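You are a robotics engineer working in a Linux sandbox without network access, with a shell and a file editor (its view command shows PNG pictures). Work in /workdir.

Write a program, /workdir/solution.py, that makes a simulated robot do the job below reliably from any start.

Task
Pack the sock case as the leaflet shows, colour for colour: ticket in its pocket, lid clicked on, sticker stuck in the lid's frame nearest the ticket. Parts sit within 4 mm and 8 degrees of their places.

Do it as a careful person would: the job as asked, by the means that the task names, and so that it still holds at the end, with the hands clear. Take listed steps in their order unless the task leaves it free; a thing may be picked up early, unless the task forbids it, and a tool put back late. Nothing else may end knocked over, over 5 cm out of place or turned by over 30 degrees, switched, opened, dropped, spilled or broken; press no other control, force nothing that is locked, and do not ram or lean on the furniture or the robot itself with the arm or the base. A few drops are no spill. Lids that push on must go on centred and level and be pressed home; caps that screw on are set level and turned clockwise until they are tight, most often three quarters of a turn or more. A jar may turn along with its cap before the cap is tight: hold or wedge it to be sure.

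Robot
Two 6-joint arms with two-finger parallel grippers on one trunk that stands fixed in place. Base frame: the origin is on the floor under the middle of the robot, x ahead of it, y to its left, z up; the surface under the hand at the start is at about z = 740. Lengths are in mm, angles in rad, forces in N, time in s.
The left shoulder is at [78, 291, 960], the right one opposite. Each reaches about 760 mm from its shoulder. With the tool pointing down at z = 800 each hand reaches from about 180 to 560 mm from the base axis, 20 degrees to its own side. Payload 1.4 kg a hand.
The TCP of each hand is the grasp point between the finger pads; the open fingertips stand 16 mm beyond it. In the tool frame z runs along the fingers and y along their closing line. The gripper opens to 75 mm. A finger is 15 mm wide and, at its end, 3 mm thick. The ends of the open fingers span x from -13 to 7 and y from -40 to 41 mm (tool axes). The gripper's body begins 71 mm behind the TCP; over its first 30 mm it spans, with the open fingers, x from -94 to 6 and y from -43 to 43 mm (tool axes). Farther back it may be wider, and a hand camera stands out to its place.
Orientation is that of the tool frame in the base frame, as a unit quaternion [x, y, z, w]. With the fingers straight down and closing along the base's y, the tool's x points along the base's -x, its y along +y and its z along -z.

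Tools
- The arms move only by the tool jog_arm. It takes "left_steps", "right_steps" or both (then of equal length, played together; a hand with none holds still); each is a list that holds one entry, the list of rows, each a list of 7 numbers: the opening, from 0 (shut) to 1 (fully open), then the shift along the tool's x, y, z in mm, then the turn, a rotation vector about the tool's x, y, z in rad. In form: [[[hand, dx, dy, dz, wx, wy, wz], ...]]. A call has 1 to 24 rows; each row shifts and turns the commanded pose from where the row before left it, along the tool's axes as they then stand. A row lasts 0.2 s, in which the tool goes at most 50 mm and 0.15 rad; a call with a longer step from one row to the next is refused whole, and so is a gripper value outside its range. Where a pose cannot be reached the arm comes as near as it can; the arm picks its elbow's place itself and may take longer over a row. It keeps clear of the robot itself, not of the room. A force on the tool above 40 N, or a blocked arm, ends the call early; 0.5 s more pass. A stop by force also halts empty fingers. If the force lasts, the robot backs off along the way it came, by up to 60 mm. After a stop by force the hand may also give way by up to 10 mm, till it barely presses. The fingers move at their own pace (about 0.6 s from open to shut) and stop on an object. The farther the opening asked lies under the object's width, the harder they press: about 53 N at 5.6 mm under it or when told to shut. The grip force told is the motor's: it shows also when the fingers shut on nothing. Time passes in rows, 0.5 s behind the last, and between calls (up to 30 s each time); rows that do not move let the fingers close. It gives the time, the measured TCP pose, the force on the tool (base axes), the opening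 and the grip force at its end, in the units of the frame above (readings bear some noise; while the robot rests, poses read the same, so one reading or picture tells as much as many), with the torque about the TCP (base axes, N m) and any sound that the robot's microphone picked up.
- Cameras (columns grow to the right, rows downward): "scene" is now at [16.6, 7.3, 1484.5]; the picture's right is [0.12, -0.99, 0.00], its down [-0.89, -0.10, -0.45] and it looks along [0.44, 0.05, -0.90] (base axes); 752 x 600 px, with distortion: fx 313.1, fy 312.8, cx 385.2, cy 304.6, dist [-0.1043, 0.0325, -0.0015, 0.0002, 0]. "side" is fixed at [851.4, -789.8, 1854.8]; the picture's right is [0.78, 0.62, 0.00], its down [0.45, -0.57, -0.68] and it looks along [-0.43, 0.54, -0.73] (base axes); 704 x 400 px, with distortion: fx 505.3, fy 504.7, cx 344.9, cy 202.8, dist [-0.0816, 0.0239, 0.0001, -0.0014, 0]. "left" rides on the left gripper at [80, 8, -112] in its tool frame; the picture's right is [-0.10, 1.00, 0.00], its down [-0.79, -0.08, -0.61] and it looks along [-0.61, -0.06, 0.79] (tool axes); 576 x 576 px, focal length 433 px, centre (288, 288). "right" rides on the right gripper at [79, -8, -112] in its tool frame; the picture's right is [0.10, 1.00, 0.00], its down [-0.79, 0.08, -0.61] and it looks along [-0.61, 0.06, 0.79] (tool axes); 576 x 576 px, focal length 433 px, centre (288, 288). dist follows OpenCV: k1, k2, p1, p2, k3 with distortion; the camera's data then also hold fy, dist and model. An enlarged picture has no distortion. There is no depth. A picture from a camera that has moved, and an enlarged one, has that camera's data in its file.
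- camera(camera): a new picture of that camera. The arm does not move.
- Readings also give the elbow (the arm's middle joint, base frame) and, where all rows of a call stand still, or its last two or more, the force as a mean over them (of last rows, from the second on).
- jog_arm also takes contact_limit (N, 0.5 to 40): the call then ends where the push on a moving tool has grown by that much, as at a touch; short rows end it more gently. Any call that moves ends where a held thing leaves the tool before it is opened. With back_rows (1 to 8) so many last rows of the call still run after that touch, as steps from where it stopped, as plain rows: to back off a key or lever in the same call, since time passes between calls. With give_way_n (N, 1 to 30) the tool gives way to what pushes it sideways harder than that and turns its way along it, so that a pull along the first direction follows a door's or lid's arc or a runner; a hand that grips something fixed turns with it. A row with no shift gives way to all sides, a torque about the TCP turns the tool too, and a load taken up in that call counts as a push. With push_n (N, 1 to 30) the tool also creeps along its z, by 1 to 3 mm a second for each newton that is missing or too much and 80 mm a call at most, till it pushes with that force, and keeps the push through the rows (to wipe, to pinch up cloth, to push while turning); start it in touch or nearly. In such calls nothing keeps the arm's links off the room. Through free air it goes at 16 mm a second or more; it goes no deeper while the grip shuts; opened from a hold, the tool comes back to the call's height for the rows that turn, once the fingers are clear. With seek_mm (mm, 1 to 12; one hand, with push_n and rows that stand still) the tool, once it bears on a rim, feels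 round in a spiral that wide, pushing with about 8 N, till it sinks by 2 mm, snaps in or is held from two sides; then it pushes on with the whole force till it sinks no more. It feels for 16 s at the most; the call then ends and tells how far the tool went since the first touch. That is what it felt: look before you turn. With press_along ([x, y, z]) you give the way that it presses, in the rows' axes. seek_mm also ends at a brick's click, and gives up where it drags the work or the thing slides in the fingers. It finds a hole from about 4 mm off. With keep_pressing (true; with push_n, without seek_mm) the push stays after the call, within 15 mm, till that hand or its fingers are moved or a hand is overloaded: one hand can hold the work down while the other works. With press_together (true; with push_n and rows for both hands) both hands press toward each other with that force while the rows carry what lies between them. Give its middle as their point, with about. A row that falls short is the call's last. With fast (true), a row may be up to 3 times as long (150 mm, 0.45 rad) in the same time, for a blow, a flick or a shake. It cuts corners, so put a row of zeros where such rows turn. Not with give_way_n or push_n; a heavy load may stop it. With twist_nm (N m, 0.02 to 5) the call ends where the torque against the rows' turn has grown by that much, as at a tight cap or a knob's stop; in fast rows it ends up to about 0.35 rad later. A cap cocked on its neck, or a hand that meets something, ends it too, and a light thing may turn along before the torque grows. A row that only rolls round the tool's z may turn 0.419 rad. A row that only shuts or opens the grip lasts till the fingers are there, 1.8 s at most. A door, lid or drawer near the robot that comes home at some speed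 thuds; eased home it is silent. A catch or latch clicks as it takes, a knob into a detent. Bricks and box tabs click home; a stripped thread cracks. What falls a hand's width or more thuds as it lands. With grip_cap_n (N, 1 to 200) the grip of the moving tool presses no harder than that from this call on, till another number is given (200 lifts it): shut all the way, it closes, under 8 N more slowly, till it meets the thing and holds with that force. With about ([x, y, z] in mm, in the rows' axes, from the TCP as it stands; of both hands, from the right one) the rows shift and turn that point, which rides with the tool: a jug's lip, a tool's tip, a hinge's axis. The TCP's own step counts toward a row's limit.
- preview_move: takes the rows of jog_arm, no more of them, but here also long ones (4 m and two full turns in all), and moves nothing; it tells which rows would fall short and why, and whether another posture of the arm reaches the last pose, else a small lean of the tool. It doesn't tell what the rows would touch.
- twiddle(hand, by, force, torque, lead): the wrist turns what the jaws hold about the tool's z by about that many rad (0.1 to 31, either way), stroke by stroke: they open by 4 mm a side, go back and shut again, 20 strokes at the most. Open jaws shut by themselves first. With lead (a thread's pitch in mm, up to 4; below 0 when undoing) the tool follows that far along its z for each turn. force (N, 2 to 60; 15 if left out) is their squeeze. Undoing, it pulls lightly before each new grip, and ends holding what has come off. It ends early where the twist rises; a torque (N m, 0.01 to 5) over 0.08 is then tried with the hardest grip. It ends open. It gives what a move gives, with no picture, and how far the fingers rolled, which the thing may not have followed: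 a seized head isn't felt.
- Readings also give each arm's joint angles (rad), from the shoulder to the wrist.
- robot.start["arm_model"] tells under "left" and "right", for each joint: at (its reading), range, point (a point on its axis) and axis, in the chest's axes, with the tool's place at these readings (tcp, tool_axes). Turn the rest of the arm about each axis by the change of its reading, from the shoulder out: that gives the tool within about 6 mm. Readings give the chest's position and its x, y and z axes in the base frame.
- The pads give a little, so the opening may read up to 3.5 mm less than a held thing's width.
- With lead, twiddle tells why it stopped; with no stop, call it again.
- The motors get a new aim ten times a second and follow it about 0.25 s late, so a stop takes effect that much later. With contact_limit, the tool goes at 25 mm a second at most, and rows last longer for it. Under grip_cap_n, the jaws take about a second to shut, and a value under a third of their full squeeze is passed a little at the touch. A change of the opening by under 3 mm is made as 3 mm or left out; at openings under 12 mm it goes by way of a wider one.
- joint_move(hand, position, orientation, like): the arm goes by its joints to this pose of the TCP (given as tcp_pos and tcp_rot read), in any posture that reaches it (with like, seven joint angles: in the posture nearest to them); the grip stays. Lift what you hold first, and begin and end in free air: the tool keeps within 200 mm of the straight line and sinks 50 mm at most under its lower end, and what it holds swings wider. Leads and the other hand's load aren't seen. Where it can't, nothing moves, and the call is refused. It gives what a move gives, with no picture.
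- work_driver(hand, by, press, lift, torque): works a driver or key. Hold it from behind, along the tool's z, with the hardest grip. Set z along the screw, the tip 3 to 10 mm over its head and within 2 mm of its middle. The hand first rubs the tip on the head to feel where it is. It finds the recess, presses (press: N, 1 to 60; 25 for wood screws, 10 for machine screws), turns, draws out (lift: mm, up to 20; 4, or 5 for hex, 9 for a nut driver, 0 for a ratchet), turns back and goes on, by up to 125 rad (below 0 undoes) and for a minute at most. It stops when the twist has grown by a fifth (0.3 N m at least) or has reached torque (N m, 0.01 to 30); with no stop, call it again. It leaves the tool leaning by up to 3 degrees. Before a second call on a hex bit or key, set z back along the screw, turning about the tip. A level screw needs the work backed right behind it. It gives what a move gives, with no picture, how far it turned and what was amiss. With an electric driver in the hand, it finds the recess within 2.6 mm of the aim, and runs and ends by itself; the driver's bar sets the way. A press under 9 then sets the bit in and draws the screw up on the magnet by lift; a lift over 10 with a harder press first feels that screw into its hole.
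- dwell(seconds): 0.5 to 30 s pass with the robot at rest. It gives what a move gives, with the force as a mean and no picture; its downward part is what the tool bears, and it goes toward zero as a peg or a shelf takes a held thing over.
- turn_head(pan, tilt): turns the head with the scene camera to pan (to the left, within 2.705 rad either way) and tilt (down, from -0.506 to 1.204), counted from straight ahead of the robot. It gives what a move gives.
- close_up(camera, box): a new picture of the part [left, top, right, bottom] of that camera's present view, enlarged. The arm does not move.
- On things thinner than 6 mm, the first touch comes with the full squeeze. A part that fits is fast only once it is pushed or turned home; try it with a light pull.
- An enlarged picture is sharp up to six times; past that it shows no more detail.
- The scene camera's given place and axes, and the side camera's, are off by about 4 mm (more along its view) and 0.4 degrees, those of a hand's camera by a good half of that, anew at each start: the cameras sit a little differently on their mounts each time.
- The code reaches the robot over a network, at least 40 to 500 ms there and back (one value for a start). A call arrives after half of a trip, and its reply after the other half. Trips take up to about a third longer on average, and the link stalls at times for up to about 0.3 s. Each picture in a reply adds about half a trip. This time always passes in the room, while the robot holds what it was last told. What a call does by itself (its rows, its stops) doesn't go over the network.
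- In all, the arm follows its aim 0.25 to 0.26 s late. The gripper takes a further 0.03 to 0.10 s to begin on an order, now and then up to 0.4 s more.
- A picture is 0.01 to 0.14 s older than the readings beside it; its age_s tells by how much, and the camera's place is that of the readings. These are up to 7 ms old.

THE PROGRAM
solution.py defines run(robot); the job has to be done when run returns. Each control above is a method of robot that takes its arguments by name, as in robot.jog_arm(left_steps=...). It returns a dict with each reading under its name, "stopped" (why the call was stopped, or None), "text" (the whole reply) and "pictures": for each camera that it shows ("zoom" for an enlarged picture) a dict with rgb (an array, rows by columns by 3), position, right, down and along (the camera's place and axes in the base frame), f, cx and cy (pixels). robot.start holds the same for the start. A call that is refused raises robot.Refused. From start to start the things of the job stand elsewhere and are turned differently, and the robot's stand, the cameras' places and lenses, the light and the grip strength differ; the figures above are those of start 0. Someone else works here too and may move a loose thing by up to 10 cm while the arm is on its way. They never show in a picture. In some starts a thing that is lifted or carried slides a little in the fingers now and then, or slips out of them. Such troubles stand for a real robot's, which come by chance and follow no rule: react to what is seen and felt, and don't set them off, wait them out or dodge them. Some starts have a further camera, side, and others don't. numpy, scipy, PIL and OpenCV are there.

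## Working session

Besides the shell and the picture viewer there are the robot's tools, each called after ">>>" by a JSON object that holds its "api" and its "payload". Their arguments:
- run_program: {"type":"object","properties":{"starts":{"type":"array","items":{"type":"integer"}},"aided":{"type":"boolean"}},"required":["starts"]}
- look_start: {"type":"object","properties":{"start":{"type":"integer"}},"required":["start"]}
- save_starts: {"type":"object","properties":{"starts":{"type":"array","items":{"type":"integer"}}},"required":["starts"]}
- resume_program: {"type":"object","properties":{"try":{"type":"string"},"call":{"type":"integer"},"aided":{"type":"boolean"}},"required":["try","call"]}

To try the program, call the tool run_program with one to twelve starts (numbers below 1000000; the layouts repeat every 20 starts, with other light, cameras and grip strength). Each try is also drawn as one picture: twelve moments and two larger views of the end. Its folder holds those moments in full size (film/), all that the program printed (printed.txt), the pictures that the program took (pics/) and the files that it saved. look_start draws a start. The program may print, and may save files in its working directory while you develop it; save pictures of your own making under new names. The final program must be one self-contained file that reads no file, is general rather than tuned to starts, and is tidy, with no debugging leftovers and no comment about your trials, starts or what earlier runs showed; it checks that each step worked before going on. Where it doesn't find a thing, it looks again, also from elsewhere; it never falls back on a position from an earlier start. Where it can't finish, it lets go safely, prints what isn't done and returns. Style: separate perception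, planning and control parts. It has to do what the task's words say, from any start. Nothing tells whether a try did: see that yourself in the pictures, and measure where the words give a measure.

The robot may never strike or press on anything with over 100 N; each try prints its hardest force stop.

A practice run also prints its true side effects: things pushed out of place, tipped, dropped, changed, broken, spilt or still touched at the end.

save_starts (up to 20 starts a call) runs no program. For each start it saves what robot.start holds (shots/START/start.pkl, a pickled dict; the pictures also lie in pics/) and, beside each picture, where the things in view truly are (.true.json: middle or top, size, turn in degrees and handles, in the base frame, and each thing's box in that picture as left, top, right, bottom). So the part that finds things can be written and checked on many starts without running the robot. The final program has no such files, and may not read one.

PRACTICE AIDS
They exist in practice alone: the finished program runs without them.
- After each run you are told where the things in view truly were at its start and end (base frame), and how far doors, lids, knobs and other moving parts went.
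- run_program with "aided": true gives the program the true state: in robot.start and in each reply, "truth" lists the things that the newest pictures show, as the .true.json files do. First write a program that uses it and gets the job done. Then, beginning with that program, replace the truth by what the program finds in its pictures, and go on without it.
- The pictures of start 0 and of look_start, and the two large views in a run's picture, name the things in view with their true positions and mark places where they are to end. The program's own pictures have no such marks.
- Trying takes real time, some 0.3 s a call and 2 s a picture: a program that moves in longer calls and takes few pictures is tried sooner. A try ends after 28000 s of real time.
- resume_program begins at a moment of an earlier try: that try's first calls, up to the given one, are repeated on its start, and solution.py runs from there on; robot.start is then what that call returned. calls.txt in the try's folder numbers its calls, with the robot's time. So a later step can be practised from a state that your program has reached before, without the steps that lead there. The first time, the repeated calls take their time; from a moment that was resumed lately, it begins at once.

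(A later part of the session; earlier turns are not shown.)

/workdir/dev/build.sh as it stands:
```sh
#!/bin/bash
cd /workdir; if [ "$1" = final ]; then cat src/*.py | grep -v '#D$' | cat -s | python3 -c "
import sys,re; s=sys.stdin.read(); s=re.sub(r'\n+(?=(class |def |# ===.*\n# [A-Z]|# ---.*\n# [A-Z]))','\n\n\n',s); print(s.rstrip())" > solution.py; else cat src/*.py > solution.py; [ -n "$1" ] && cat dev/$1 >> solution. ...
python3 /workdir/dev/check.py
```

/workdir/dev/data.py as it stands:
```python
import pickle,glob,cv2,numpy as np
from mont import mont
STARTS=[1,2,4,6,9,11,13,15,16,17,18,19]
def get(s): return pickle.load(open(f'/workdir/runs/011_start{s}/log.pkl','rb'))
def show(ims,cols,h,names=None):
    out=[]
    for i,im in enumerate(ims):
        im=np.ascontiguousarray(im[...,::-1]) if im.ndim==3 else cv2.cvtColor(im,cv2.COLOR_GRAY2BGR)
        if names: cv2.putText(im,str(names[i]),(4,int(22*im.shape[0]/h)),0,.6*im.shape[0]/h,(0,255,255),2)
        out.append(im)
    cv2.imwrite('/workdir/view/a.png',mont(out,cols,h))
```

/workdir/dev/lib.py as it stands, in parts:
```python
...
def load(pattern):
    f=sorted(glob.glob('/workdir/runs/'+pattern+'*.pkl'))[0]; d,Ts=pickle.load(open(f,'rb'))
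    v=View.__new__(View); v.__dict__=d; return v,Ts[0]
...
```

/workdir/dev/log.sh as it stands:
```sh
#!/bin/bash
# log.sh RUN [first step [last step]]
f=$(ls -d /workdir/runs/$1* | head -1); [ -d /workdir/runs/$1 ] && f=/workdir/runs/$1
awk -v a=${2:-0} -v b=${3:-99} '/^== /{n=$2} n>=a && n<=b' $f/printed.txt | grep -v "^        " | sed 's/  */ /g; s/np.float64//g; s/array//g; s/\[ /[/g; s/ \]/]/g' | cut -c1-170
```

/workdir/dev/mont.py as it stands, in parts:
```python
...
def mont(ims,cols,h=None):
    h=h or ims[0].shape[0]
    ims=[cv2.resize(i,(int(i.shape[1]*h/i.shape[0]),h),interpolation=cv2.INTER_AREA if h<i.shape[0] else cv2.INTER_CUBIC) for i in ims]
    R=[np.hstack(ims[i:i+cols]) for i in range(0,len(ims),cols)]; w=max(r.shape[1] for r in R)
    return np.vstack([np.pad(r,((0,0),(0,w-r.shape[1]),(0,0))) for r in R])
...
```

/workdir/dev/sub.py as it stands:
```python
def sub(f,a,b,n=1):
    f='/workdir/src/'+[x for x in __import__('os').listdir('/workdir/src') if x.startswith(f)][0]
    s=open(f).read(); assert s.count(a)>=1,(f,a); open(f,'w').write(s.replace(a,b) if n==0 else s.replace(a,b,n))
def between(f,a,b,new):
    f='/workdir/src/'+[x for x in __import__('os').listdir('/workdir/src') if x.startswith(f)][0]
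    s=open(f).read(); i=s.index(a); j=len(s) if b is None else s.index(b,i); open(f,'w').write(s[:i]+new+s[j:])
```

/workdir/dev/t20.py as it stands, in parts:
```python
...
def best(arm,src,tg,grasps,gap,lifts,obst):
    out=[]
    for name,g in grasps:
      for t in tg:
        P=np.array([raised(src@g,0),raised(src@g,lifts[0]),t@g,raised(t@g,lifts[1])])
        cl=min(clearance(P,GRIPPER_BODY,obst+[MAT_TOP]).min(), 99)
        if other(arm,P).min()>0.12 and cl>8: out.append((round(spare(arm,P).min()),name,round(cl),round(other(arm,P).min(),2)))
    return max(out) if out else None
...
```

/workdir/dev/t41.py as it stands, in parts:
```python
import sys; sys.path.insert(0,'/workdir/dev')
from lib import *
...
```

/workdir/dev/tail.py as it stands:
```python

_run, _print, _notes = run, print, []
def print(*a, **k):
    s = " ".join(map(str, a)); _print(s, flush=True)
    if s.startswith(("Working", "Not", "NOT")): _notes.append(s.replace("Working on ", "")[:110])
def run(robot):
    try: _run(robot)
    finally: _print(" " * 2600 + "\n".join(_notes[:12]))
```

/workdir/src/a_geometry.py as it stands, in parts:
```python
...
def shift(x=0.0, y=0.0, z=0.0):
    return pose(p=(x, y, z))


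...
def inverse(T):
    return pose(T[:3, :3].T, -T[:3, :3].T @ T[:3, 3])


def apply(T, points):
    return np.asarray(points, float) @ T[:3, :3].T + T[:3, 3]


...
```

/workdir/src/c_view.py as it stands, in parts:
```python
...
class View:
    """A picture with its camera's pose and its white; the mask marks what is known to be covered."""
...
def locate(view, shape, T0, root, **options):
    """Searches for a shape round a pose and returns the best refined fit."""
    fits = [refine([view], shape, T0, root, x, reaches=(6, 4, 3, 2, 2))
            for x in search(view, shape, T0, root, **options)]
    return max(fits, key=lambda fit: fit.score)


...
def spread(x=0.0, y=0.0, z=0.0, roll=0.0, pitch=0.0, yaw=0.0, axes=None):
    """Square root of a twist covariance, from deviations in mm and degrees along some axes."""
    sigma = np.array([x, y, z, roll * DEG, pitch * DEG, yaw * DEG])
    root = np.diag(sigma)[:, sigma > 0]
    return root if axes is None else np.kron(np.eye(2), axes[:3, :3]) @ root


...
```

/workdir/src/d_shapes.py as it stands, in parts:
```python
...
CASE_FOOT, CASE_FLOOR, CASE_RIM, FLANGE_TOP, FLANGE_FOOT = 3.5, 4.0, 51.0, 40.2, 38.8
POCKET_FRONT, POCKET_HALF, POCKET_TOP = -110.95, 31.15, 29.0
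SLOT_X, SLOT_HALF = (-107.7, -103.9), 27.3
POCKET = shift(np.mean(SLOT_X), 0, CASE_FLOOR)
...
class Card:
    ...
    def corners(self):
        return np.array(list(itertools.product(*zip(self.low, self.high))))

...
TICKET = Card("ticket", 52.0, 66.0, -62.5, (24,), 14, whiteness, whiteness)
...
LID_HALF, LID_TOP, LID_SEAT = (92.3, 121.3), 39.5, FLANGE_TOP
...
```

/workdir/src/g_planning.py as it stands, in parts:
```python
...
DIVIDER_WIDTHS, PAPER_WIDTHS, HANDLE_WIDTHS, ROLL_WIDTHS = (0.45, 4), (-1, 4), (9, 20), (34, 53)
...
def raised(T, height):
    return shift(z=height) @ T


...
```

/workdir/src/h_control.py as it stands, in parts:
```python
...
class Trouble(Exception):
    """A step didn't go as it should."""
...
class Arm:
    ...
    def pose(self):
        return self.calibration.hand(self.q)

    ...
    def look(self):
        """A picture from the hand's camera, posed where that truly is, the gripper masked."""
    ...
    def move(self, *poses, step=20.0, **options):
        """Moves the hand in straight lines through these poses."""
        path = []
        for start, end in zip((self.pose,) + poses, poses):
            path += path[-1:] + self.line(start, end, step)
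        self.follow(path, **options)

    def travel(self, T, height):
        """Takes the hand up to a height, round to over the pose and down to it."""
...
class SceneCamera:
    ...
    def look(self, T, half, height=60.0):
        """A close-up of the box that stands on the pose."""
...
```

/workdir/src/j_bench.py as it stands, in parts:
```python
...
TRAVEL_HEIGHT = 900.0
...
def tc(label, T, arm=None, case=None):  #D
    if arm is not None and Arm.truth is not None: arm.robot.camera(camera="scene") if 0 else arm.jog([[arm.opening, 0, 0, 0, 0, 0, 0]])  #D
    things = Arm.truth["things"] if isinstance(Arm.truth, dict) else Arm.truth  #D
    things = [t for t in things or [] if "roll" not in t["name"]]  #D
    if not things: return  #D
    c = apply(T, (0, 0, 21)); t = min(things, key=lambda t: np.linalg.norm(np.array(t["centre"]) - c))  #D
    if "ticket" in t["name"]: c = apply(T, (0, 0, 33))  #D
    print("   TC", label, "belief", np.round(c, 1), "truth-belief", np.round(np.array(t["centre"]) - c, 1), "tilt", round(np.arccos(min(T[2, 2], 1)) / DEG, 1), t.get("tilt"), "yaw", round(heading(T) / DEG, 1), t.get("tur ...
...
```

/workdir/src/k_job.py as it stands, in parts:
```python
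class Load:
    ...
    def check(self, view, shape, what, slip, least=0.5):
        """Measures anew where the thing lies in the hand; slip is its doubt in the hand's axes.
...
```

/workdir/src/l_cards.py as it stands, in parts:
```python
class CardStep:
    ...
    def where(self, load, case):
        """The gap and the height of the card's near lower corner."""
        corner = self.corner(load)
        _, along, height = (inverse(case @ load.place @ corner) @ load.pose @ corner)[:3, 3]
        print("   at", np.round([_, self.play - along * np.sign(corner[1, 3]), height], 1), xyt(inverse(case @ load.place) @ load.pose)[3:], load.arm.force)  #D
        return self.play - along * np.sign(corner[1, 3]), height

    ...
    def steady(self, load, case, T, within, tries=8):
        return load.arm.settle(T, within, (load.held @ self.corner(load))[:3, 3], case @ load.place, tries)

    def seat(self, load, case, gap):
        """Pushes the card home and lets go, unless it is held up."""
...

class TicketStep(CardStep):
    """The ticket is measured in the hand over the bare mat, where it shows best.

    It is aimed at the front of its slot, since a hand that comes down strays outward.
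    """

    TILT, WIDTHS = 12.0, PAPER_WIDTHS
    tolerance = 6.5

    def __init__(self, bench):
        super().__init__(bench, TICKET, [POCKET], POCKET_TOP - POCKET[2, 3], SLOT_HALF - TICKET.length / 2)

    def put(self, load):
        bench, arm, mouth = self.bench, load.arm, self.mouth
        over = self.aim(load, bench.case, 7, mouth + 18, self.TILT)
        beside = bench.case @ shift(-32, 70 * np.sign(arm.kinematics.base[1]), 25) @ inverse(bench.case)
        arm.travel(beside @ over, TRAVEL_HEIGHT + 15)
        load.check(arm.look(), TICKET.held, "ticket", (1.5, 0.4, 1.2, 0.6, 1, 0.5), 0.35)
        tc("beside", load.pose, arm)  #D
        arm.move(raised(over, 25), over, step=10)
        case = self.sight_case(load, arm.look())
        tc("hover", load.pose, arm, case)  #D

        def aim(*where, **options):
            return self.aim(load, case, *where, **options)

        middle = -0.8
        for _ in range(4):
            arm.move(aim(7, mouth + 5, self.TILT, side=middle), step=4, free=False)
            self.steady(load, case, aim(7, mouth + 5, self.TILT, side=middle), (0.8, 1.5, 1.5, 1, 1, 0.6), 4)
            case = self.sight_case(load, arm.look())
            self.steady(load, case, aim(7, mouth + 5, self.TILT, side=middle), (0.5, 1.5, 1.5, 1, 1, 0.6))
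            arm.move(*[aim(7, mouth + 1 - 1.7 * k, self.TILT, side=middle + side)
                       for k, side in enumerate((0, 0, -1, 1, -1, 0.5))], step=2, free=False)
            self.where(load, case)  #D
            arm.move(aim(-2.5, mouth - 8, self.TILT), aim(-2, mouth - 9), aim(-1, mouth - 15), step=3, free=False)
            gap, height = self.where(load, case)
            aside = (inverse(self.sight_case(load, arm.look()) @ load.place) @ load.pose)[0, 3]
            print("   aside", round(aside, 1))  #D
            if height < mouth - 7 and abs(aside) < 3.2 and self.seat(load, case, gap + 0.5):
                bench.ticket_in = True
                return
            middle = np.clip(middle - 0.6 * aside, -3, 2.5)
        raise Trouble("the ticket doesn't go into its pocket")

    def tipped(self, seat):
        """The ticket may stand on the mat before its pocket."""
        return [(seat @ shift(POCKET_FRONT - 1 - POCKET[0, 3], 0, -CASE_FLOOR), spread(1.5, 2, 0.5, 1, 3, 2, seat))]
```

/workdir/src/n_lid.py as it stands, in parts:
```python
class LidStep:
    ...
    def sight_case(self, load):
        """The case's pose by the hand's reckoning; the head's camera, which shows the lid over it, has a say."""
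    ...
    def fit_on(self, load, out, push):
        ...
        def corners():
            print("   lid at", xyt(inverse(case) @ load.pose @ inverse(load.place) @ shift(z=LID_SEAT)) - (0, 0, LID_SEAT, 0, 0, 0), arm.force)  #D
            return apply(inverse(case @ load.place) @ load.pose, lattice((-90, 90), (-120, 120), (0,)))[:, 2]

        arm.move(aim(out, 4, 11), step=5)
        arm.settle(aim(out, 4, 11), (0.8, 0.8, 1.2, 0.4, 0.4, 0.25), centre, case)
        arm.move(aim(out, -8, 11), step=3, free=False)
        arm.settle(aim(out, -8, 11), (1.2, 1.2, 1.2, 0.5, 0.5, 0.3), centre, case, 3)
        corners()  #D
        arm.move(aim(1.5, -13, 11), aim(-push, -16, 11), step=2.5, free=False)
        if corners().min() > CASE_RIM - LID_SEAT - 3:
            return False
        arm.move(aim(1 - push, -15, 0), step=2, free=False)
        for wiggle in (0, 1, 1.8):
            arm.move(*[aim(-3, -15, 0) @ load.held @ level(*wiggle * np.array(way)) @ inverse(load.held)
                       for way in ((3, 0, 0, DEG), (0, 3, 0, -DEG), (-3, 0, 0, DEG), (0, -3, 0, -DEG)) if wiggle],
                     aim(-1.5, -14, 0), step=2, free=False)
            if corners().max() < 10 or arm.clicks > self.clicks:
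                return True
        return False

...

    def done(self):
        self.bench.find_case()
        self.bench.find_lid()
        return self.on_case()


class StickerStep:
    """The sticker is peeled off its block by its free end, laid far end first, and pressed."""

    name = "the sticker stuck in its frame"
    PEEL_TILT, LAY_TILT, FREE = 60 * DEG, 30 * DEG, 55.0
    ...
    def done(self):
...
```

```bash
cd /workdir; cat > /tmp/e.py <<'EOF'
import sys; sys.path.insert(0,'/workdir/dev')
from sub import *
sub('n_', '''        corners()  #D
        arm.move(aim(1.5, -13, 11), aim(-push, -16, 11), step=2.5, free=False)
        if corners().min() > CASE_RIM - LID_SEAT - 3:
            return False
''', '''        if corners().min() > CASE_RIM - LID_SEAT - 2.5:
            return False
        arm.move(aim(1.5, -13, 11), aim(-push, -16, 11), step=2.5, free=False)
        if corners().min() > CASE_RIM - LID_SEAT - 3:
            return False
''')
between('l_', 'class TicketStep(CardStep):', None, '''class TicketStep(CardStep):
    """The ticket is measured in the hand over the bare mat, where it shows best."""

    TILT, WIDTHS = 12.0, PAPER_WIDTHS
    tolerance = 8.5

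    def __init__(self, bench):
        super().__init__(bench, TICKET, [POCKET], POCKET_TOP - POCKET[2, 3], SLOT_HALF - TICKET.length / 2)

    def put(self, load):
        bench, arm, mouth = self.bench, load.arm, self.mouth
        over = self.aim(load, bench.case, 7, mouth + 18, self.TILT)
        beside = bench.case @ shift(-32, 70 * np.sign(arm.kinematics.base[1]), 25) @ inverse(bench.case)
        arm.travel(beside @ over, TRAVEL_HEIGHT + 15)
        load.check(arm.look(), TICKET.held, "ticket", (1.5, 0.4, 1.2, 0.6, 1, 0.5), 0.35)
        tc("beside", load.pose, arm)  #D
        arm.move(raised(over, 25), over, step=10)
        case = self.sight_case(load, arm.look())
        tc("hover", load.pose, arm, case)  #D
        for side in (-0.8, -2.6, 1.0, -0.8, -4.0, 2.6):
            case = self.enter(load, case, side)
            if self.where(load, case)[1] < mouth - 3 and self.lower(load, case):
                bench.ticket_in = True
                return
        raise Trouble("the ticket doesn't go into its pocket")

    def enter(self, load, case, side):
        """Creeps down with the near corner, that far from the slot's middle; returns the case's pose."""
        def aim(height):
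            return self.aim(load, case, 7, self.mouth + height, self.TILT, side=side)

        load.arm.move(raised(load.arm.pose, max((aim(7) - load.arm.pose)[2, 3], 0)), aim(7), step=4, free=False)
        self.steady(load, case, aim(7), (0.8, 1.5, 1.5, 1, 1, 0.6), 4)
        case = self.sight_case(load, load.arm.look())
        for height, tries in ((5, 6), (2.5, 6), (0, 4), (-2.5, 3), (-5, 2)):
            self.steady(load, case, aim(height), (0.5, 1.5, 1.0, 1, 1, 0.6), tries)
            self.where(load, case)  #D
        load.arm.move(aim(-7.5), step=2, free=False)
        return case

    def lower(self, load, case):
        """Takes the near corner to its end of the slot and the far one in, and seats the ticket there."""
        load.arm.move(*[self.aim(load, case, gap, self.mouth - depth, tilt)
                        for gap, depth, tilt in ((-2.5, 8, self.TILT), (-2, 9, 0), (-1, 15, 0))], step=3, free=False)
        gap, height = self.where(load, case)
        aside = (inverse(self.sight_case(load, load.arm.look()) @ load.place) @ load.pose)[0, 3]
        print("   aside", round(aside, 1))  #D
        return height < self.mouth - 7 and abs(aside) < 3.2 and self.seat(load, case, gap + 0.5)

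    def tipped(self, seat):
        """The ticket may stand on the mat before its pocket."""
        return [(seat @ shift(POCKET_FRONT - 1 - POCKET[0, 3], 0, -CASE_FLOOR), spread(1.5, 2, 0.5, 1, 3, 2, seat))]


''')
EOF
python3 /tmp/e.py; cat dev/only.py; grep -n "POCKET" src/d_shapes.py; for r in 041_start64 041_start65; do dev/log.sh $r 19 21 | grep -E "seated|Working|^==" | cut -c1-150; done
```

```text
ONLY=[0]
9:POCKET_FRONT, POCKET_HALF, POCKET_TOP = -110.95, 31.15, 29.0
11:POCKET = shift(np.mean(SLOT_X), 0, CASE_FLOOR)
33:            outline = outline[np.abs(outline[:, 1]) > POCKET_HALF + 8]
35:    if (eye[0] + CASE_FLANGE[0]) * (FLANGE_TOP - POCKET_TOP) < 6 * (eye[2] - FLANGE_TOP):
37:            edges.append(edge((x, -SLOT_HALF, POCKET_TOP), (x, SLOT_HALF, POCKET_TOP), falling, 5, 3))
38:        for y in (-POCKET_HALF, POCKET_HALF):
39:            edges.append(edge((-102, y, POCKET_TOP), (POCKET_FRONT, y, POCKET_TOP), Y * np.sign(y), 2, 1.5))
40:    if eye[0] > POCKET_FRONT:
41:        edges.append(edge((POCKET_FRONT, -POCKET_HALF, POCKET_TOP),
42:                          (POCKET_FRONT, POCKET_HALF, POCKET_TOP), -X, 5, 3))
== 19 the ticket in its place 87.5
 TC seated belief [351.9 40.1 789.5] truth-belief [-0.9 -0.1 -3.5] tilt 0.2 1 yaw -0.2 -90.0 
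 seated 0.84 [-5.4 -0.2 -4. -0.1 3.1 -0.3] 6.8 [34, 36]
 seated 0.84 [-5.4 -0.2 -4. -0.1 3.1 -0.3] 6.8 [33, 36]
 TC seated belief [347.8 33.2 783.5] truth-belief [-0.8 6.8 3.5] tilt 0.1 1 yaw -0.0 -90.0 
 seated 0.94 [-0.3 0.6 0.1 -0.2 -0.1 -0.2] 1.0 [44, 35]
== 20 the lid clicked on 235.8
 seated 0.84 [-5.6 0.9 -4. -0.3 2.1 -0.2] 7.0 [30, 36]
 TC seated belief [349.2 34.4 783.5] truth-belief [-1.2 5.6 2.5] tilt 0.6 0 yaw -1.6 -92.0 
 seated 0.92 [-0.3 0.8 -0.1 -0.7 -0.1 -0.2] 1.6 [42, 35]
== 19 the ticket in its place 85.9
 TC seated belief [355.4 -8.5 788.4] truth-belief [-3.4 -1.5 -2.4] tilt 0.2 0 yaw -0.1 -90.0 
 seated 0.92 [0.4 0. 2.9 0.1 0.1 0.1] 3.0 [50, 26]
== 20 the lid clicked on 210.9
 seated 0.71 [-5.6 -0.1 -4. -0.2 2.2 -0.] 7.0 [26, 33]
 TC seated belief [353.3 -7.8 784.] truth-belief [-2.3 -4.2 3.] tilt 0.6 1 yaw -0.3 -90.0 
 seated 0.93 [0.7 -0.4 2. 0.4 0.2 0.1] 2.5 [52, 38]
```

```bash
cd /workdir; dev/log.sh 040_start98 19 19 | grep -E "seated|at |aside"; ls runs/040_start98 | grep seated | tail -2; ls runs/041_start64 | grep seated; ls runs/041_start65 | grep seated; cat dev/mont.py; sed -n 1,110p src/d_shapes.py
```

```text
 at [-0.8 5.7 23.8] [13.7 -0.2 -0.2] [-6. -4.1 4.2]
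 at [-0.7 5.9 24.9] [2.2 -0.3 0.1] [-3.3 -3.1 6.5]
 at [-1.1 7.3 24.8] [13.9 -0.6 -0.1] [-7.6 -5.1 4.6]
 at [-1. 8. 25.2] [2.3 -0.1 0.3] [-2.7 -3.7 5.8]
 at [0.4 11.6 24.9] [14.4 -0. 0.4] [-7.6 -6.5 4.1]
 at [0.6 9.9 25.2] [2.4 -0.4 0.2] [-6. -5.6 6.6]
 at [-2.8 6.6 20.3] [13.4 -0.1 -0.1] [-7.3 -4. 1.]
 at [-3.1 0.9 12.6] [0.5 0.6 0.3] [-4. -4.4 2.7]
 at [-3.2 2.2 -1.4] [0.3 0.4 -0.2] [-2.1 -1.7 4.2]
 seated 0.92 [-2.4 1.7 -7.9 -1.9 -0.7 -0.3] 10.1 [24]
d164_seated.pkl
d164_seated.png
d022_seated.pkl
d022_seated.png
d024_seated.pkl
d024_seated.png
d033_seated.pkl
d033_seated.png
d047_seated.pkl
d047_seated.png
d058_seated.pkl
d058_seated.png
d026_seated.pkl
d026_seated.png
d040_seated.pkl
d040_seated.png
d049_seated.pkl
d049_seated.png
import sys,cv2,numpy as np,glob
def mont(ims,cols,h=None):
    h=h or ims[0].shape[0]
    ims=[cv2.resize(i,(int(i.shape[1]*h/i.shape[0]),h),interpolation=cv2.INTER_AREA if h<i.shape[0] else cv2.INTER_CUBIC) for i in ims]
    R=[np.hstack(ims[i:i+cols]) for i in range(0,len(ims),cols)]; w=max(r.shape[1] for r in R)
    return np.vstack([np.pad(r,((0,0),(0,w-r.shape[1]),(0,0))) for r in R])
if __name__=='__main__':
    d,cols,h=sys.argv[1],int(sys.argv[2]),int(sys.argv[3]); ims=[]
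    d=glob.glob(f'/workdir/runs/{d}*')[0]
    for n in sys.argv[4:]:
        f=(glob.glob(f'{d}/pics/{int(n):03d}_*.png') if n.isdigit() else glob.glob(f'{d}/{n}'))[0]; im=cv2.imread(f); cv2.putText(im,n,(4,18),0,.6,(0,255,255),2); ims.append(im)
    cv2.imwrite('/workdir/view/a.png',mont(ims,cols,h))
# ---------------------------------------------------------------------------------------------
# The things of the job. Each frame stands on the thing's underside, in its middle; the case's
# x points from the ticket pocket to the back wall, and a card's x is its normal.
# ---------------------------------------------------------------------------------------------

TABLE, MAT, MAT_EDGE = 740.0, 749.0, 108.0
CASE_INNER, CASE_OUTER, CASE_FLANGE = (86.05, 114.9), (88.8, 117.85), (95.15, 124.15)
CASE_FOOT, CASE_FLOOR, CASE_RIM, FLANGE_TOP, FLANGE_FOOT = 3.5, 4.0, 51.0, 40.2, 38.8
POCKET_FRONT, POCKET_HALF, POCKET_TOP = -110.95, 31.15, 29.0
SLOT_X, SLOT_HALF = (-107.7, -103.9), 27.3
POCKET = shift(np.mean(SLOT_X), 0, CASE_FLOOR)


def side_edge(axis, sign, half, z, falling, trim=8.0, step=5.0):
    """The edge along one side of a level rectangle."""
    out, along = np.eye(3)[axis] * sign, np.eye(3)[1 - axis] * half[1 - axis]
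    middle = out * half[axis] + Z * z
    return edge(middle - along, middle + along, out * falling, step, trim)


def silhouette(axis, sign, eye, candidates):
    """Of stacked rectangles (half sizes, height), the one that outlines this side."""
    return max(candidates, key=lambda c: (c[0][axis] - sign * eye[axis]) / max(eye[2] - c[1], 1))


def case_edges(eye):
    layers = [(CASE_OUTER, CASE_RIM), (CASE_FLANGE, FLANGE_TOP), (CASE_FLANGE, FLANGE_FOOT),
              (CASE_OUTER, CASE_FOOT)]
    edges = []
    for axis, sign in itertools.product((0, 1), (1, -1)):
        outline = side_edge(axis, sign, *silhouette(axis, sign, eye, layers), 1)
        if (axis, sign) == (0, -1):
            outline = outline[np.abs(outline[:, 1]) > POCKET_HALF + 8]
        edges += [outline, side_edge(axis, sign, CASE_INNER, CASE_RIM, -1, step=8.0)]
    if (eye[0] + CASE_FLANGE[0]) * (FLANGE_TOP - POCKET_TOP) < 6 * (eye[2] - FLANGE_TOP):
        for x, falling in zip(SLOT_X, (X, -X)):
            edges.append(edge((x, -SLOT_HALF, POCKET_TOP), (x, SLOT_HALF, POCKET_TOP), falling, 5, 3))
        for y in (-POCKET_HALF, POCKET_HALF):
            edges.append(edge((-102, y, POCKET_TOP), (POCKET_FRONT, y, POCKET_TOP), Y * np.sign(y), 2, 1.5))
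    if eye[0] > POCKET_FRONT:
        edges.append(edge((POCKET_FRONT, -POCKET_HALF, POCKET_TOP),
                          (POCKET_FRONT, POCKET_HALF, POCKET_TOP), -X, 5, 3))
    return np.vstack(edges)


CASE = Shape(case_edges, whiteness, 0.04)


def moved_edges(edges, T):
    R = T[:3, :3].T
    return np.hstack([apply(T, edges[:, :3]), edges[:, 3:6] @ R, edges[:, 6:9] @ R])


def box_outline(eye, low, high, step=4.0, trim=1.5):
    """The edges of a box that part a face seen from the eye from one that isn't."""
    bounds, edges = np.array([low, high], float), []
    for (a, b), i, j in itertools.product(((0, 1), (0, 2), (1, 2)), (0, 1), (0, 1)):
        seen_a, seen_b = ((eye[k] - bounds[n, k]) * (2 * n - 1) > 0 for k, n in ((a, i), (b, j)))
        if seen_a != seen_b:
            ends = bounds.copy()
            ends[:, a], ends[:, b] = bounds[i, a], bounds[j, b]
            out = np.eye(3)[a] * (2 * i - 1) + np.eye(3)[b] * (2 * j - 1)
            edges.append(edge(*ends, out, step, min(trim, np.abs(ends[1] - ends[0]).max() / 4)))
    return np.vstack(edges)


class Card:
    """A divider or the ticket: its size, its slot in the rack and how it shows in pictures.

    tip is how much the card's tip counts in the hand's view; one before the white floor shows best.
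    """

    def __init__(self, name, length, height, slot, insets, depth, racked, held, tip=5):
        self.name, self.length, self.height, self.slot = name, length, height, slot
        self.in_rack = shift(slot, 0, RACK_FLOOR)
        self.insets, self.depth = insets, depth
        self.low, self.high = np.array([-1, -length / 2, 0]), np.array([1, length / 2, height])
        self.racked = Shape(self.racked_edges, racked, 0.04)
        self.held = Shape(lambda eye: self.outline(eye, tip), held, 0.04)
        self.top = Shape(self.top_edges, held, 0.04)

    def outline(self, eye, weight):
        """The outline, in which the short edges across the card count that many times."""
        outline = box_outline(eye, self.low, self.high, 2.0)
        across = np.abs(outline[:, 3]) > 0.5
        return np.vstack([outline[~across]] + [outline[across]] * weight)

    def top_edges(self, eye):
        outline = self.outline(eye, 5)
        return outline[outline[:, 2] > self.height - 15]

    def corners(self):
        return np.array(list(itertools.product(*zip(self.low, self.high))))

    def racked_edges(self, eye):
        outline = box_outline(eye, self.low, self.high, 3.0)
        clear = (np.abs(outline[:, 1]) > RACK_HALF[1] + 8) | (outline[:, 2] > RACK_TOP - RACK_FLOOR)
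        top = [edge((x, self.low[1], self.height), (x, self.high[1], self.height), X * x, 7, 2)
               for x in (-1, 1)]
        ends = [edge((-0.3, y, self.height), (0.3, y, self.height), Y * y, 0.3) for y in (self.low[1], self.high[1])]
        return np.vstack([outline[clear & (outline[:, 2] < self.height)]] + top + ends)


RACK_HALF, RACK_TOP, RACK_FLOOR = (72.5, 60.0), 18.0, 4.0
LONG_DIVIDERS = [Card("long divider", 228.0, 42.0, x, (30, 42), 17, tan, warmth, 12) for x in (62.5, 37.5)]
SHORT_DIVIDERS = [Card("short divider", 169.0, 42.0, x, (28,), 17, tan, warmth) for x in (12.5, -12.5, -37.5)]
TICKET = Card("ticket", 52.0, 66.0, -62.5, (24,), 14, whiteness, whiteness)


def card_on_rim(view, T):
```

```bash
cd /workdir; cat > /tmp/m.py <<'EOF'
import sys,cv2,pickle,numpy as np
sys.path.insert(0,'/workdir/dev')
from mont import mont
ims=[]
for f in ['040_start98/d164_seated','041_start64/d022_seated','041_start64/d033_seated','041_start65/d026_seated','041_start65/d040_seated','041_start118/'+__import__('glob').glob('/workdir/runs/041_start118/d*seated.png')[0].split('/')[-1][:-4]]:
    d,_=pickle.load(open('/workdir/runs/'+f+'.pkl','rb'))
    im=d['rgb'][...,::-1]; h,w=im.shape[:2]
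    ims.append(np.ascontiguousarray(im[int(h*.55):,int(w*.25):int(w*.75)]))
cv2.imwrite('/workdir/view/a.png',mont(ims,3,380))
EOF
python3 /tmp/m.py
```

```text
(no output)
```

View /workdir/view/a.png

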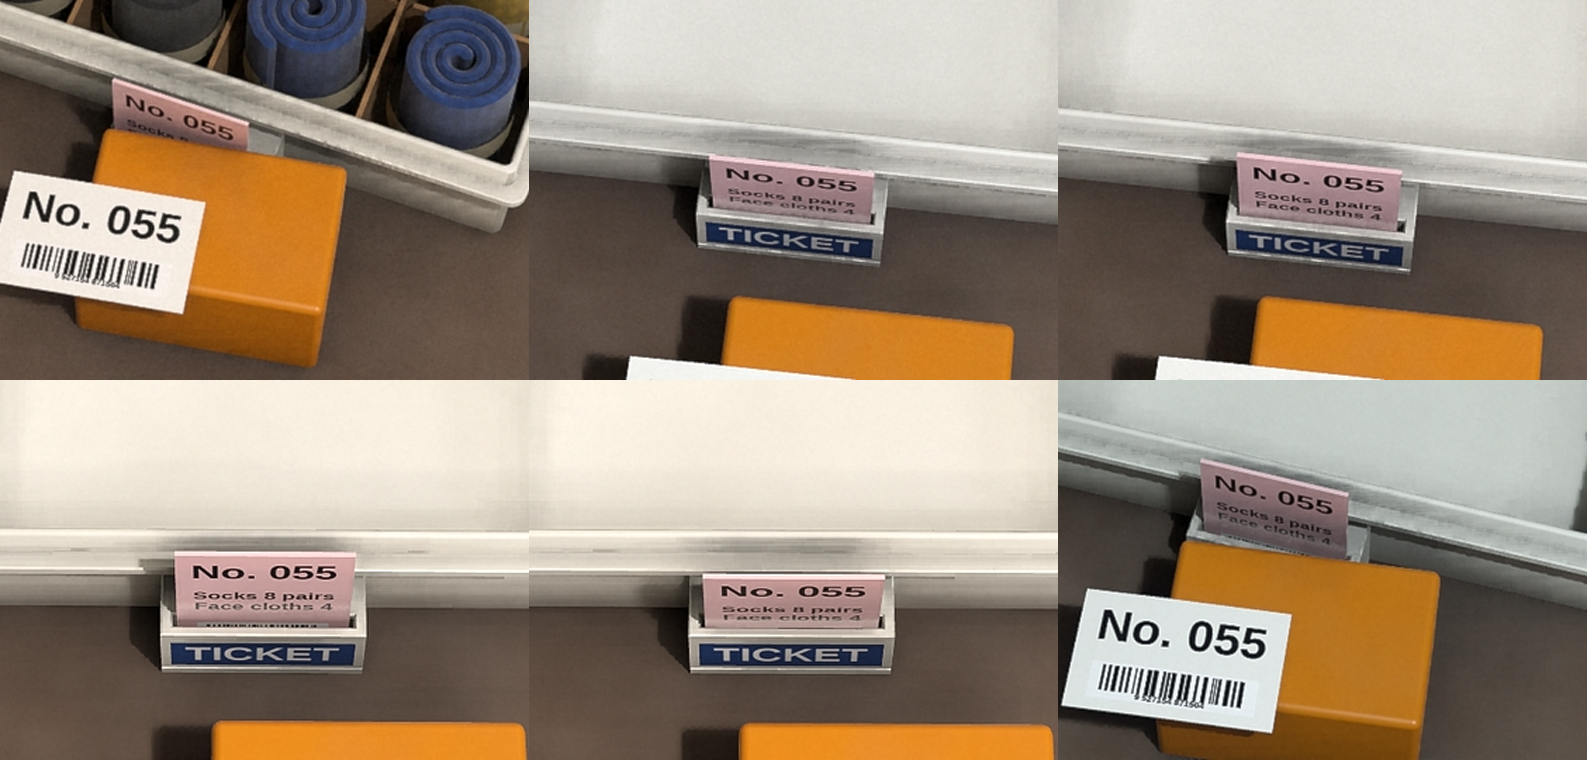

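```bash
cd /workdir; dev/build.sh; cd dev; sed -n 1,40p lib.py; cat t60.py | head -30
```

```text
import glob,pickle,time,sys
exec(''.join(open(f).read() for f in sorted(glob.glob('/workdir/src/*.py'))))
from data import *
np.set_printoptions(suppress=True,precision=2,linewidth=170)
def overlay(view,shape,T,k=1,im=None):
    im=cv2.resize(view.rgb,None,fx=k,fy=k,interpolation=cv2.INTER_CUBIC) if im is None else im
    P,uv,n=project_edges(view,shape.seen_from(view,T),T); ok=view.shows(uv)
    off=edge_offsets(view.feature(shape.feature),uv,n,3,shape.contrast)
    for u,o,s in zip(uv,off,ok):
        if np.abs(u).max()<3000: cv2.circle(im,(int((u[0]*k-.5)*16),int((u[1]*k-.5)*16)),20,(0,0,255) if not s else (0,255,0) if abs(o)<1 else (255,0,0),-1,cv2.LINE_AA,4)
    return im
def xyt(T): return np.r_[T[:3,3],np.degrees(rotvec(T[:3,:3]))]
CAL=pickle.load(open('/workdir/dev/cal.pkl','rb'))
def sview(k,name,sc=None):
    v=View((sc or get(k)[2])[name]); v.T=CAL[k]['C']@v.T; return v
def planim(v,T,x0,x1,y0,y1,z,res=.25,gamma=.7,grid=10):
    xs=np.arange(x1,x0,-res)-res/2; ys=np.arange(y1,y0,-res)-res/2
    P=np.stack([*np.meshgrid(xs,ys,indexing='ij'),np.full((len(xs),len(ys)),z)],-1)
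    im=(255*(v.sample(v.rgb,apply(T,P))/255.)**gamma).astype(np.uint8)
    for x in np.arange(np.ceil(x0/grid)*grid,x1,grid):
        r=int((x1-x)/res); cv2.line(im,(0,r),(8,r),(0,255,255)); cv2.putText(im,'%d'%x,(9,r+4),0,.35,(0,255,255))
        for y in np.arange(np.ceil(y0/grid)*grid,y1,grid): cv2.circle(im,(int((y1-y)/res),r),1,(0,255,255),-1)
    for y in np.arange(np.ceil(y0/grid/2)*grid*2,y1,grid*2): cv2.putText(im,'%d'%y,(int((y1-y)/res)-10,10),0,.35,(0,255,255))
    return im
LAYOUT={0:(0,0),3:(0,0),5:(0,0),7:(0,0),16:(0,0),19:(0,0),4:(0,50),10:(0,50),6:(0,-50),2:(0,-100),8:(0,-100),9:(0,-100),1:(100,100),13:(100,100),18:(100,100),11:(-50,100),12:(-50,100),14:(-50,100),15:(-50,-100),17:(-50,50)}
class FakeRobot:
    def __init__(s,start): s.start=start
def arms_of(k):
    r=FakeRobot(get(k)[0]); out=[]
    for side in ('left','right'):
        a=Arm(r,side); c=CAL[k][side]; a.calibration.x,a.calibration.root=c[0],c[1]; out.append(a)
    return out
def load(pattern):
    f=sorted(glob.glob('/workdir/runs/'+pattern+'*.pkl'))[0]; d,Ts=pickle.load(open(f,'rb'))
    v=View.__new__(View); v.__dict__=d; return v,Ts[0]
def bench_of(run,i):
    folder='/workdir/runs/'+run
    b=Bench(FakeRobot(pickle.load(open(folder+'/start.pkl','rb'))))
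    arms,state,b.scene.correction,slots,_=pickle.load(open(folder+'/state%02d.pkl'%i,'rb'))
    for arm,(a,c,t) in zip(b.arms,arms):
from lib import *
import json,re,os
def pics_of(run):
    d='/workdir/runs/'+run
    calls=[l.split() for l in open(d+'/calls.txt') if re.search('camera|close_up',l)]
    P=sorted([f for f in glob.glob(d+'/pics/*.png') if not os.path.basename(f).startswith('000')],key=lambda f:int(os.path.basename(f).split('_')[0]))
    assert len(P)==len(calls),(len(P),len(calls))
    return [(float(c[1]),f) for c,f in zip(calls,P)]
def view_of(f,b):
    j=json.load(open(f[:-4]+'.json')); j['rgb']=cv2.imread(f)[...,::-1].copy()
    v=View(j,b.scene.white); v.T=b.scene.correction@v.reported; return v
if __name__=='__main__':
  ims=[]
  for d in sorted(glob.glob('/workdir/runs/03[89]_*')+glob.glob('/workdir/runs/040_*')):
    run=os.path.basename(d)
    if not os.path.exists(d+'/state20.pkl'): continue
    b=bench_of(run,20); t0=pickle.load(open(d+'/state20.pkl','rb'))[-1]
    txt=open(d+'/printed.txt').read().split('== 20')[1]
    m=re.search(r'   in \[([^\]]*)\]',txt)
    if not m: continue
    hand=np.array(m.group(1).split(),float)
    P=[f for t,f in pics_of(run) if t>t0]
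    k=[i for i in range(2,len(P)) if 'zoom' in P[i] and 'right' in P[i-1] and 'right' in P[i-2]]
    if not k: continue
    k=k[0]; hand=hand*(1 if hand[3]>0 else np.array([-1,-1,1,-1,-1,1]))
    v=view_of(P[k],b); seat=b.case@shift(z=LID_SEAT)
    T=seat@pose(rot(hand[3:]*DEG),hand[:3])
    c=locate(v,CASE,b.case,spread(3,3,yaw=2))
    cover=0
    f=locate(v,LID,T,spread(4,4,4,1.5,1.5,1),draws=4000)
```

```bash
cd /workdir/dev; cat > t70.py <<'EOF'
from lib import *
import os
for d in sorted(glob.glob('/workdir/runs/0[34][0-9]_*')):
    run=os.path.basename(d)
    if run<'036': continue
    for f in sorted(glob.glob(d+'/d*_seated.pkl')):
        dd,Ts=pickle.load(open(f,'rb')); n=int(os.path.basename(f)[1:4])
        c=glob.glob(d+'/d%03d_case.pkl'%(n-1))
        if not c: continue
        case=pickle.load(open(c[0],'rb'))[1][0]
        if (inverse(case)@Ts[0])[0,3]>-90: continue
        v=View.__new__(View); v.__dict__=dd
        seat=case@POCKET
        fit=locate(v,TICKET.top,seat,spread(4,1,0.3,1,0.3,1,seat),draws=2500,first=8)
        o=inverse(seat)@fit.T
        print(run,n,round(fit.share,2),np.round(apply(o,(0,0,66))-(0,0,66),1))
EOF
python3 t70.py
```

```text
036_start61 153 0.86 [-1.1 -0.9 -0. ]
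036_start71 152 1.0 [-0.3 -1.   0. ]
036_start72 154 0.98 [-0.4 -0.2 -0. ]
036_start73 168 0.82 [ 0.2 -0.8 -0. ]
036_start74 154 0.92 [ 3.9 -1.  -0. ]
036_start78 163 0.73 [-4.4 -1.5 -0. ]
038_start62 152 0.98 [-4.6 -0.  -0. ]
038_start63 152 0.68 [-0.4 -1.   0. ]
038_start64 146 0.88 [ 5.1 -1.2  0. ]
038_start69 158 0.94 [-0.1  0.6 -0. ]
038_start76 168 0.93 [1.6 1.2 0. ]
038_start79 154 0.92 [1.8 1.2 0. ]
038_start95 151 1.0 [ 1.6 -0.6  0. ]
038_start97 159 0.94 [-1.5 -0.5  0. ]
039_start60 166 0.92 [ 1.8 -1.3  0. ]
039_start65 146 0.93 [ 1.3 -1.5  0. ]
039_start66 147 0.76 [-0.3 -1.8  0. ]
039_start67 151 0.93 [ 0.9 -1.5  0. ]
039_start68 222 1.0 [ 1.3 -1.1 -0. ]
039_start70 164 0.88 [-0.6 -1.3 -0. ]
039_start81 163 0.78 [-2.  -0.8 -0. ]
040_start118 198 0.84 [-0.1  1.7  0. ]
040_start138 162 0.84 [ 1.9 -0.3  0. ]
040_start60 202 0.85 [-0.5 -0.6  0. ]
040_start65 157 0.92 [1.8 0.2 0. ]
040_start67 149 0.93 [1.9 1.5 0. ]
040_start68 149 0.9 [ 1.8 -1.8  0. ]
040_start81 159 0.86 [ 1.8 -1.3 -0. ]
040_start98 164 0.92 [-7.6  1.9 -0. ]
041_start118 26 0.82 [1.9 0.3 0. ]
041_start33 26 0.84 [ 2.9 -0.9 -0. ]
041_start33 35 0.82 [ 1.8 -0.9 -0. ]
041_start33 37 0.82 [ 1.8 -0.9 -0. ]
041_start62 28 0.94 [ 1.8  1.1 -0. ]
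041_start62 37 0.94 [ 1.8  1.1 -0. ]
041_start62 39 0.92 [ 1.8  1.1 -0. ]
041_start64 22 0.9 [-3.9 -0.4 -0. ]
041_start64 24 0.9 [-3.8 -0.4 -0. ]
041_start64 33 0.94 [-0.3  0.9  0. ]
041_start64 47 0.9 [-5.1  0.9 -0. ]
041_start64 58 0.92 [-0.4  1.5  0. ]
041_start65 26 0.92 [ 2. -0.  0.]
041_start65 40 0.88 [-5.1 -0.1  0. ]
041_start65 49 0.93 [ 1.9 -0.9  0. ]
041_start71 29 0.9 [1.7 1.6 0. ]
041_start71 38 0.92 [1.7 1.6 0. ]
041_start71 40 0.9 [1.7 1.6 0. ]
041_start75 26 0.94 [ 1.8 -1.8  0. ]
041_start81 30 0.86 [ 1.9 -0.9 -0. ]
041_start81 39 0.84 [ 1.9 -0.9  0. ]
041_start81 41 0.84 [ 1.9 -0.9 -0. ]
```

```bash
cd /workdir; cat > /tmp/e.py <<'EOF'
import sys; sys.path.insert(0,'/workdir/dev')
from sub import *
sub('l_', '''    tolerance = 8.5
''', '''    seat_doubt, tolerance = (0.3, 1, 0.3, 0.7, 4, 0.7), 6.8
''')
between('l_', '''    def tipped(self, seat):
        """The ticket may stand on the mat before its pocket."""''', None, '''    def done(self):
        """A ticket whose top is too far forward stands on the mat before its pocket."""
        if super().done():
            return True
        if self.amiss is not None and apply(self.amiss, Z * TICKET.height)[0] < POCKET_FRONT:
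            self.amiss = shift(POCKET_FRONT - 1, self.amiss[1, 3])
        return False


''')
EOF
python3 /tmp/e.py; echo 'ONLY=[0,19]' > dev/only.py; dev/build.sh only.py; cd dev; sed -i 's/spread(4,1,0.3,1,0.3,1,seat)/spread(*TicketStep.seat_doubt,seat)/; s/print(run,n,round(fit.share,2),.*/print(run[2:],n,round(fit.share,2),round(np.linalg.norm(apply(o,TICKET.corners())-TICKET.corners(),axis=1).max(),1),end=" | ")/' t70.py; python3 t70.py
```

```text
6_start61 153 0.86 1.4 | 6_start71 152 1.0 1.0 | 6_start72 154 0.98 0.5 | 6_start73 168 0.82 0.9 | 6_start74 154 0.94 4.1 | 6_start78 163 0.71 4.6 | 8_start62 152 1.0 4.6 | 8_start63 152 0.68 1.0 | 8_start64 146 0.9 5.4 | 8_start69 158 0.94 0.7 | 8_start76 168 0.93 2.0 | 8_start79 154 0.92 2.2 | 8_start95 151 1.0 1.8 | 8_start97 159 0.94 1.7 | 9_start60 166 0.93 2.3 | 9_start65 146 0.93 2.0 | 9_start66 147 0.76 1.8 | 9_start67 151 0.93 1.7 | 9_start68 222 1.0 1.8 | 9_start70 164 0.88 1.4 | 9_start81 163 0.76 2.2 | 0_start118 198 0.84 1.7 | 0_start138 162 0.84 2.0 | 0_start60 202 0.85 0.8 | 0_start65 157 0.92 1.9 | 0_start67 149 0.93 2.5 | 0_start68 149 0.9 2.6 | 0_start81 159 0.86 2.3 | 0_start98 164 0.92 7.8 | 1_start118 26 0.82 2.0 | 1_start33 26 0.84 3.1 | 1_start33 35 0.84 2.1 | 1_start33 37 0.82 2.0 | 1_start62 28 0.94 2.2 | 1_start62 37 0.94 2.2 | 1_start62 39 0.94 2.2 | 1_start64 22 0.9 3.9 | 1_start64 24 0.9 3.9 | 1_start64 33 0.94 1.0 | 1_start64 47 0.92 5.2 | 1_start64 58 0.92 1.6 | 1_start65 26 0.92 2.0 | 1_start65 40 0.88 5.1 | 1_start65 49 0.93 2.1 | 1_start71 29 0.92 2.5 | 1_start71 38 0.92 2.5 | 1_start71 40 0.92 2.5 | 1_start75 26 0.94 2.6 | 1_start81 30 0.84 2.2 | 1_start81 39 0.84 2.1 | 1_start81 41 0.84 2.2 | 
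```

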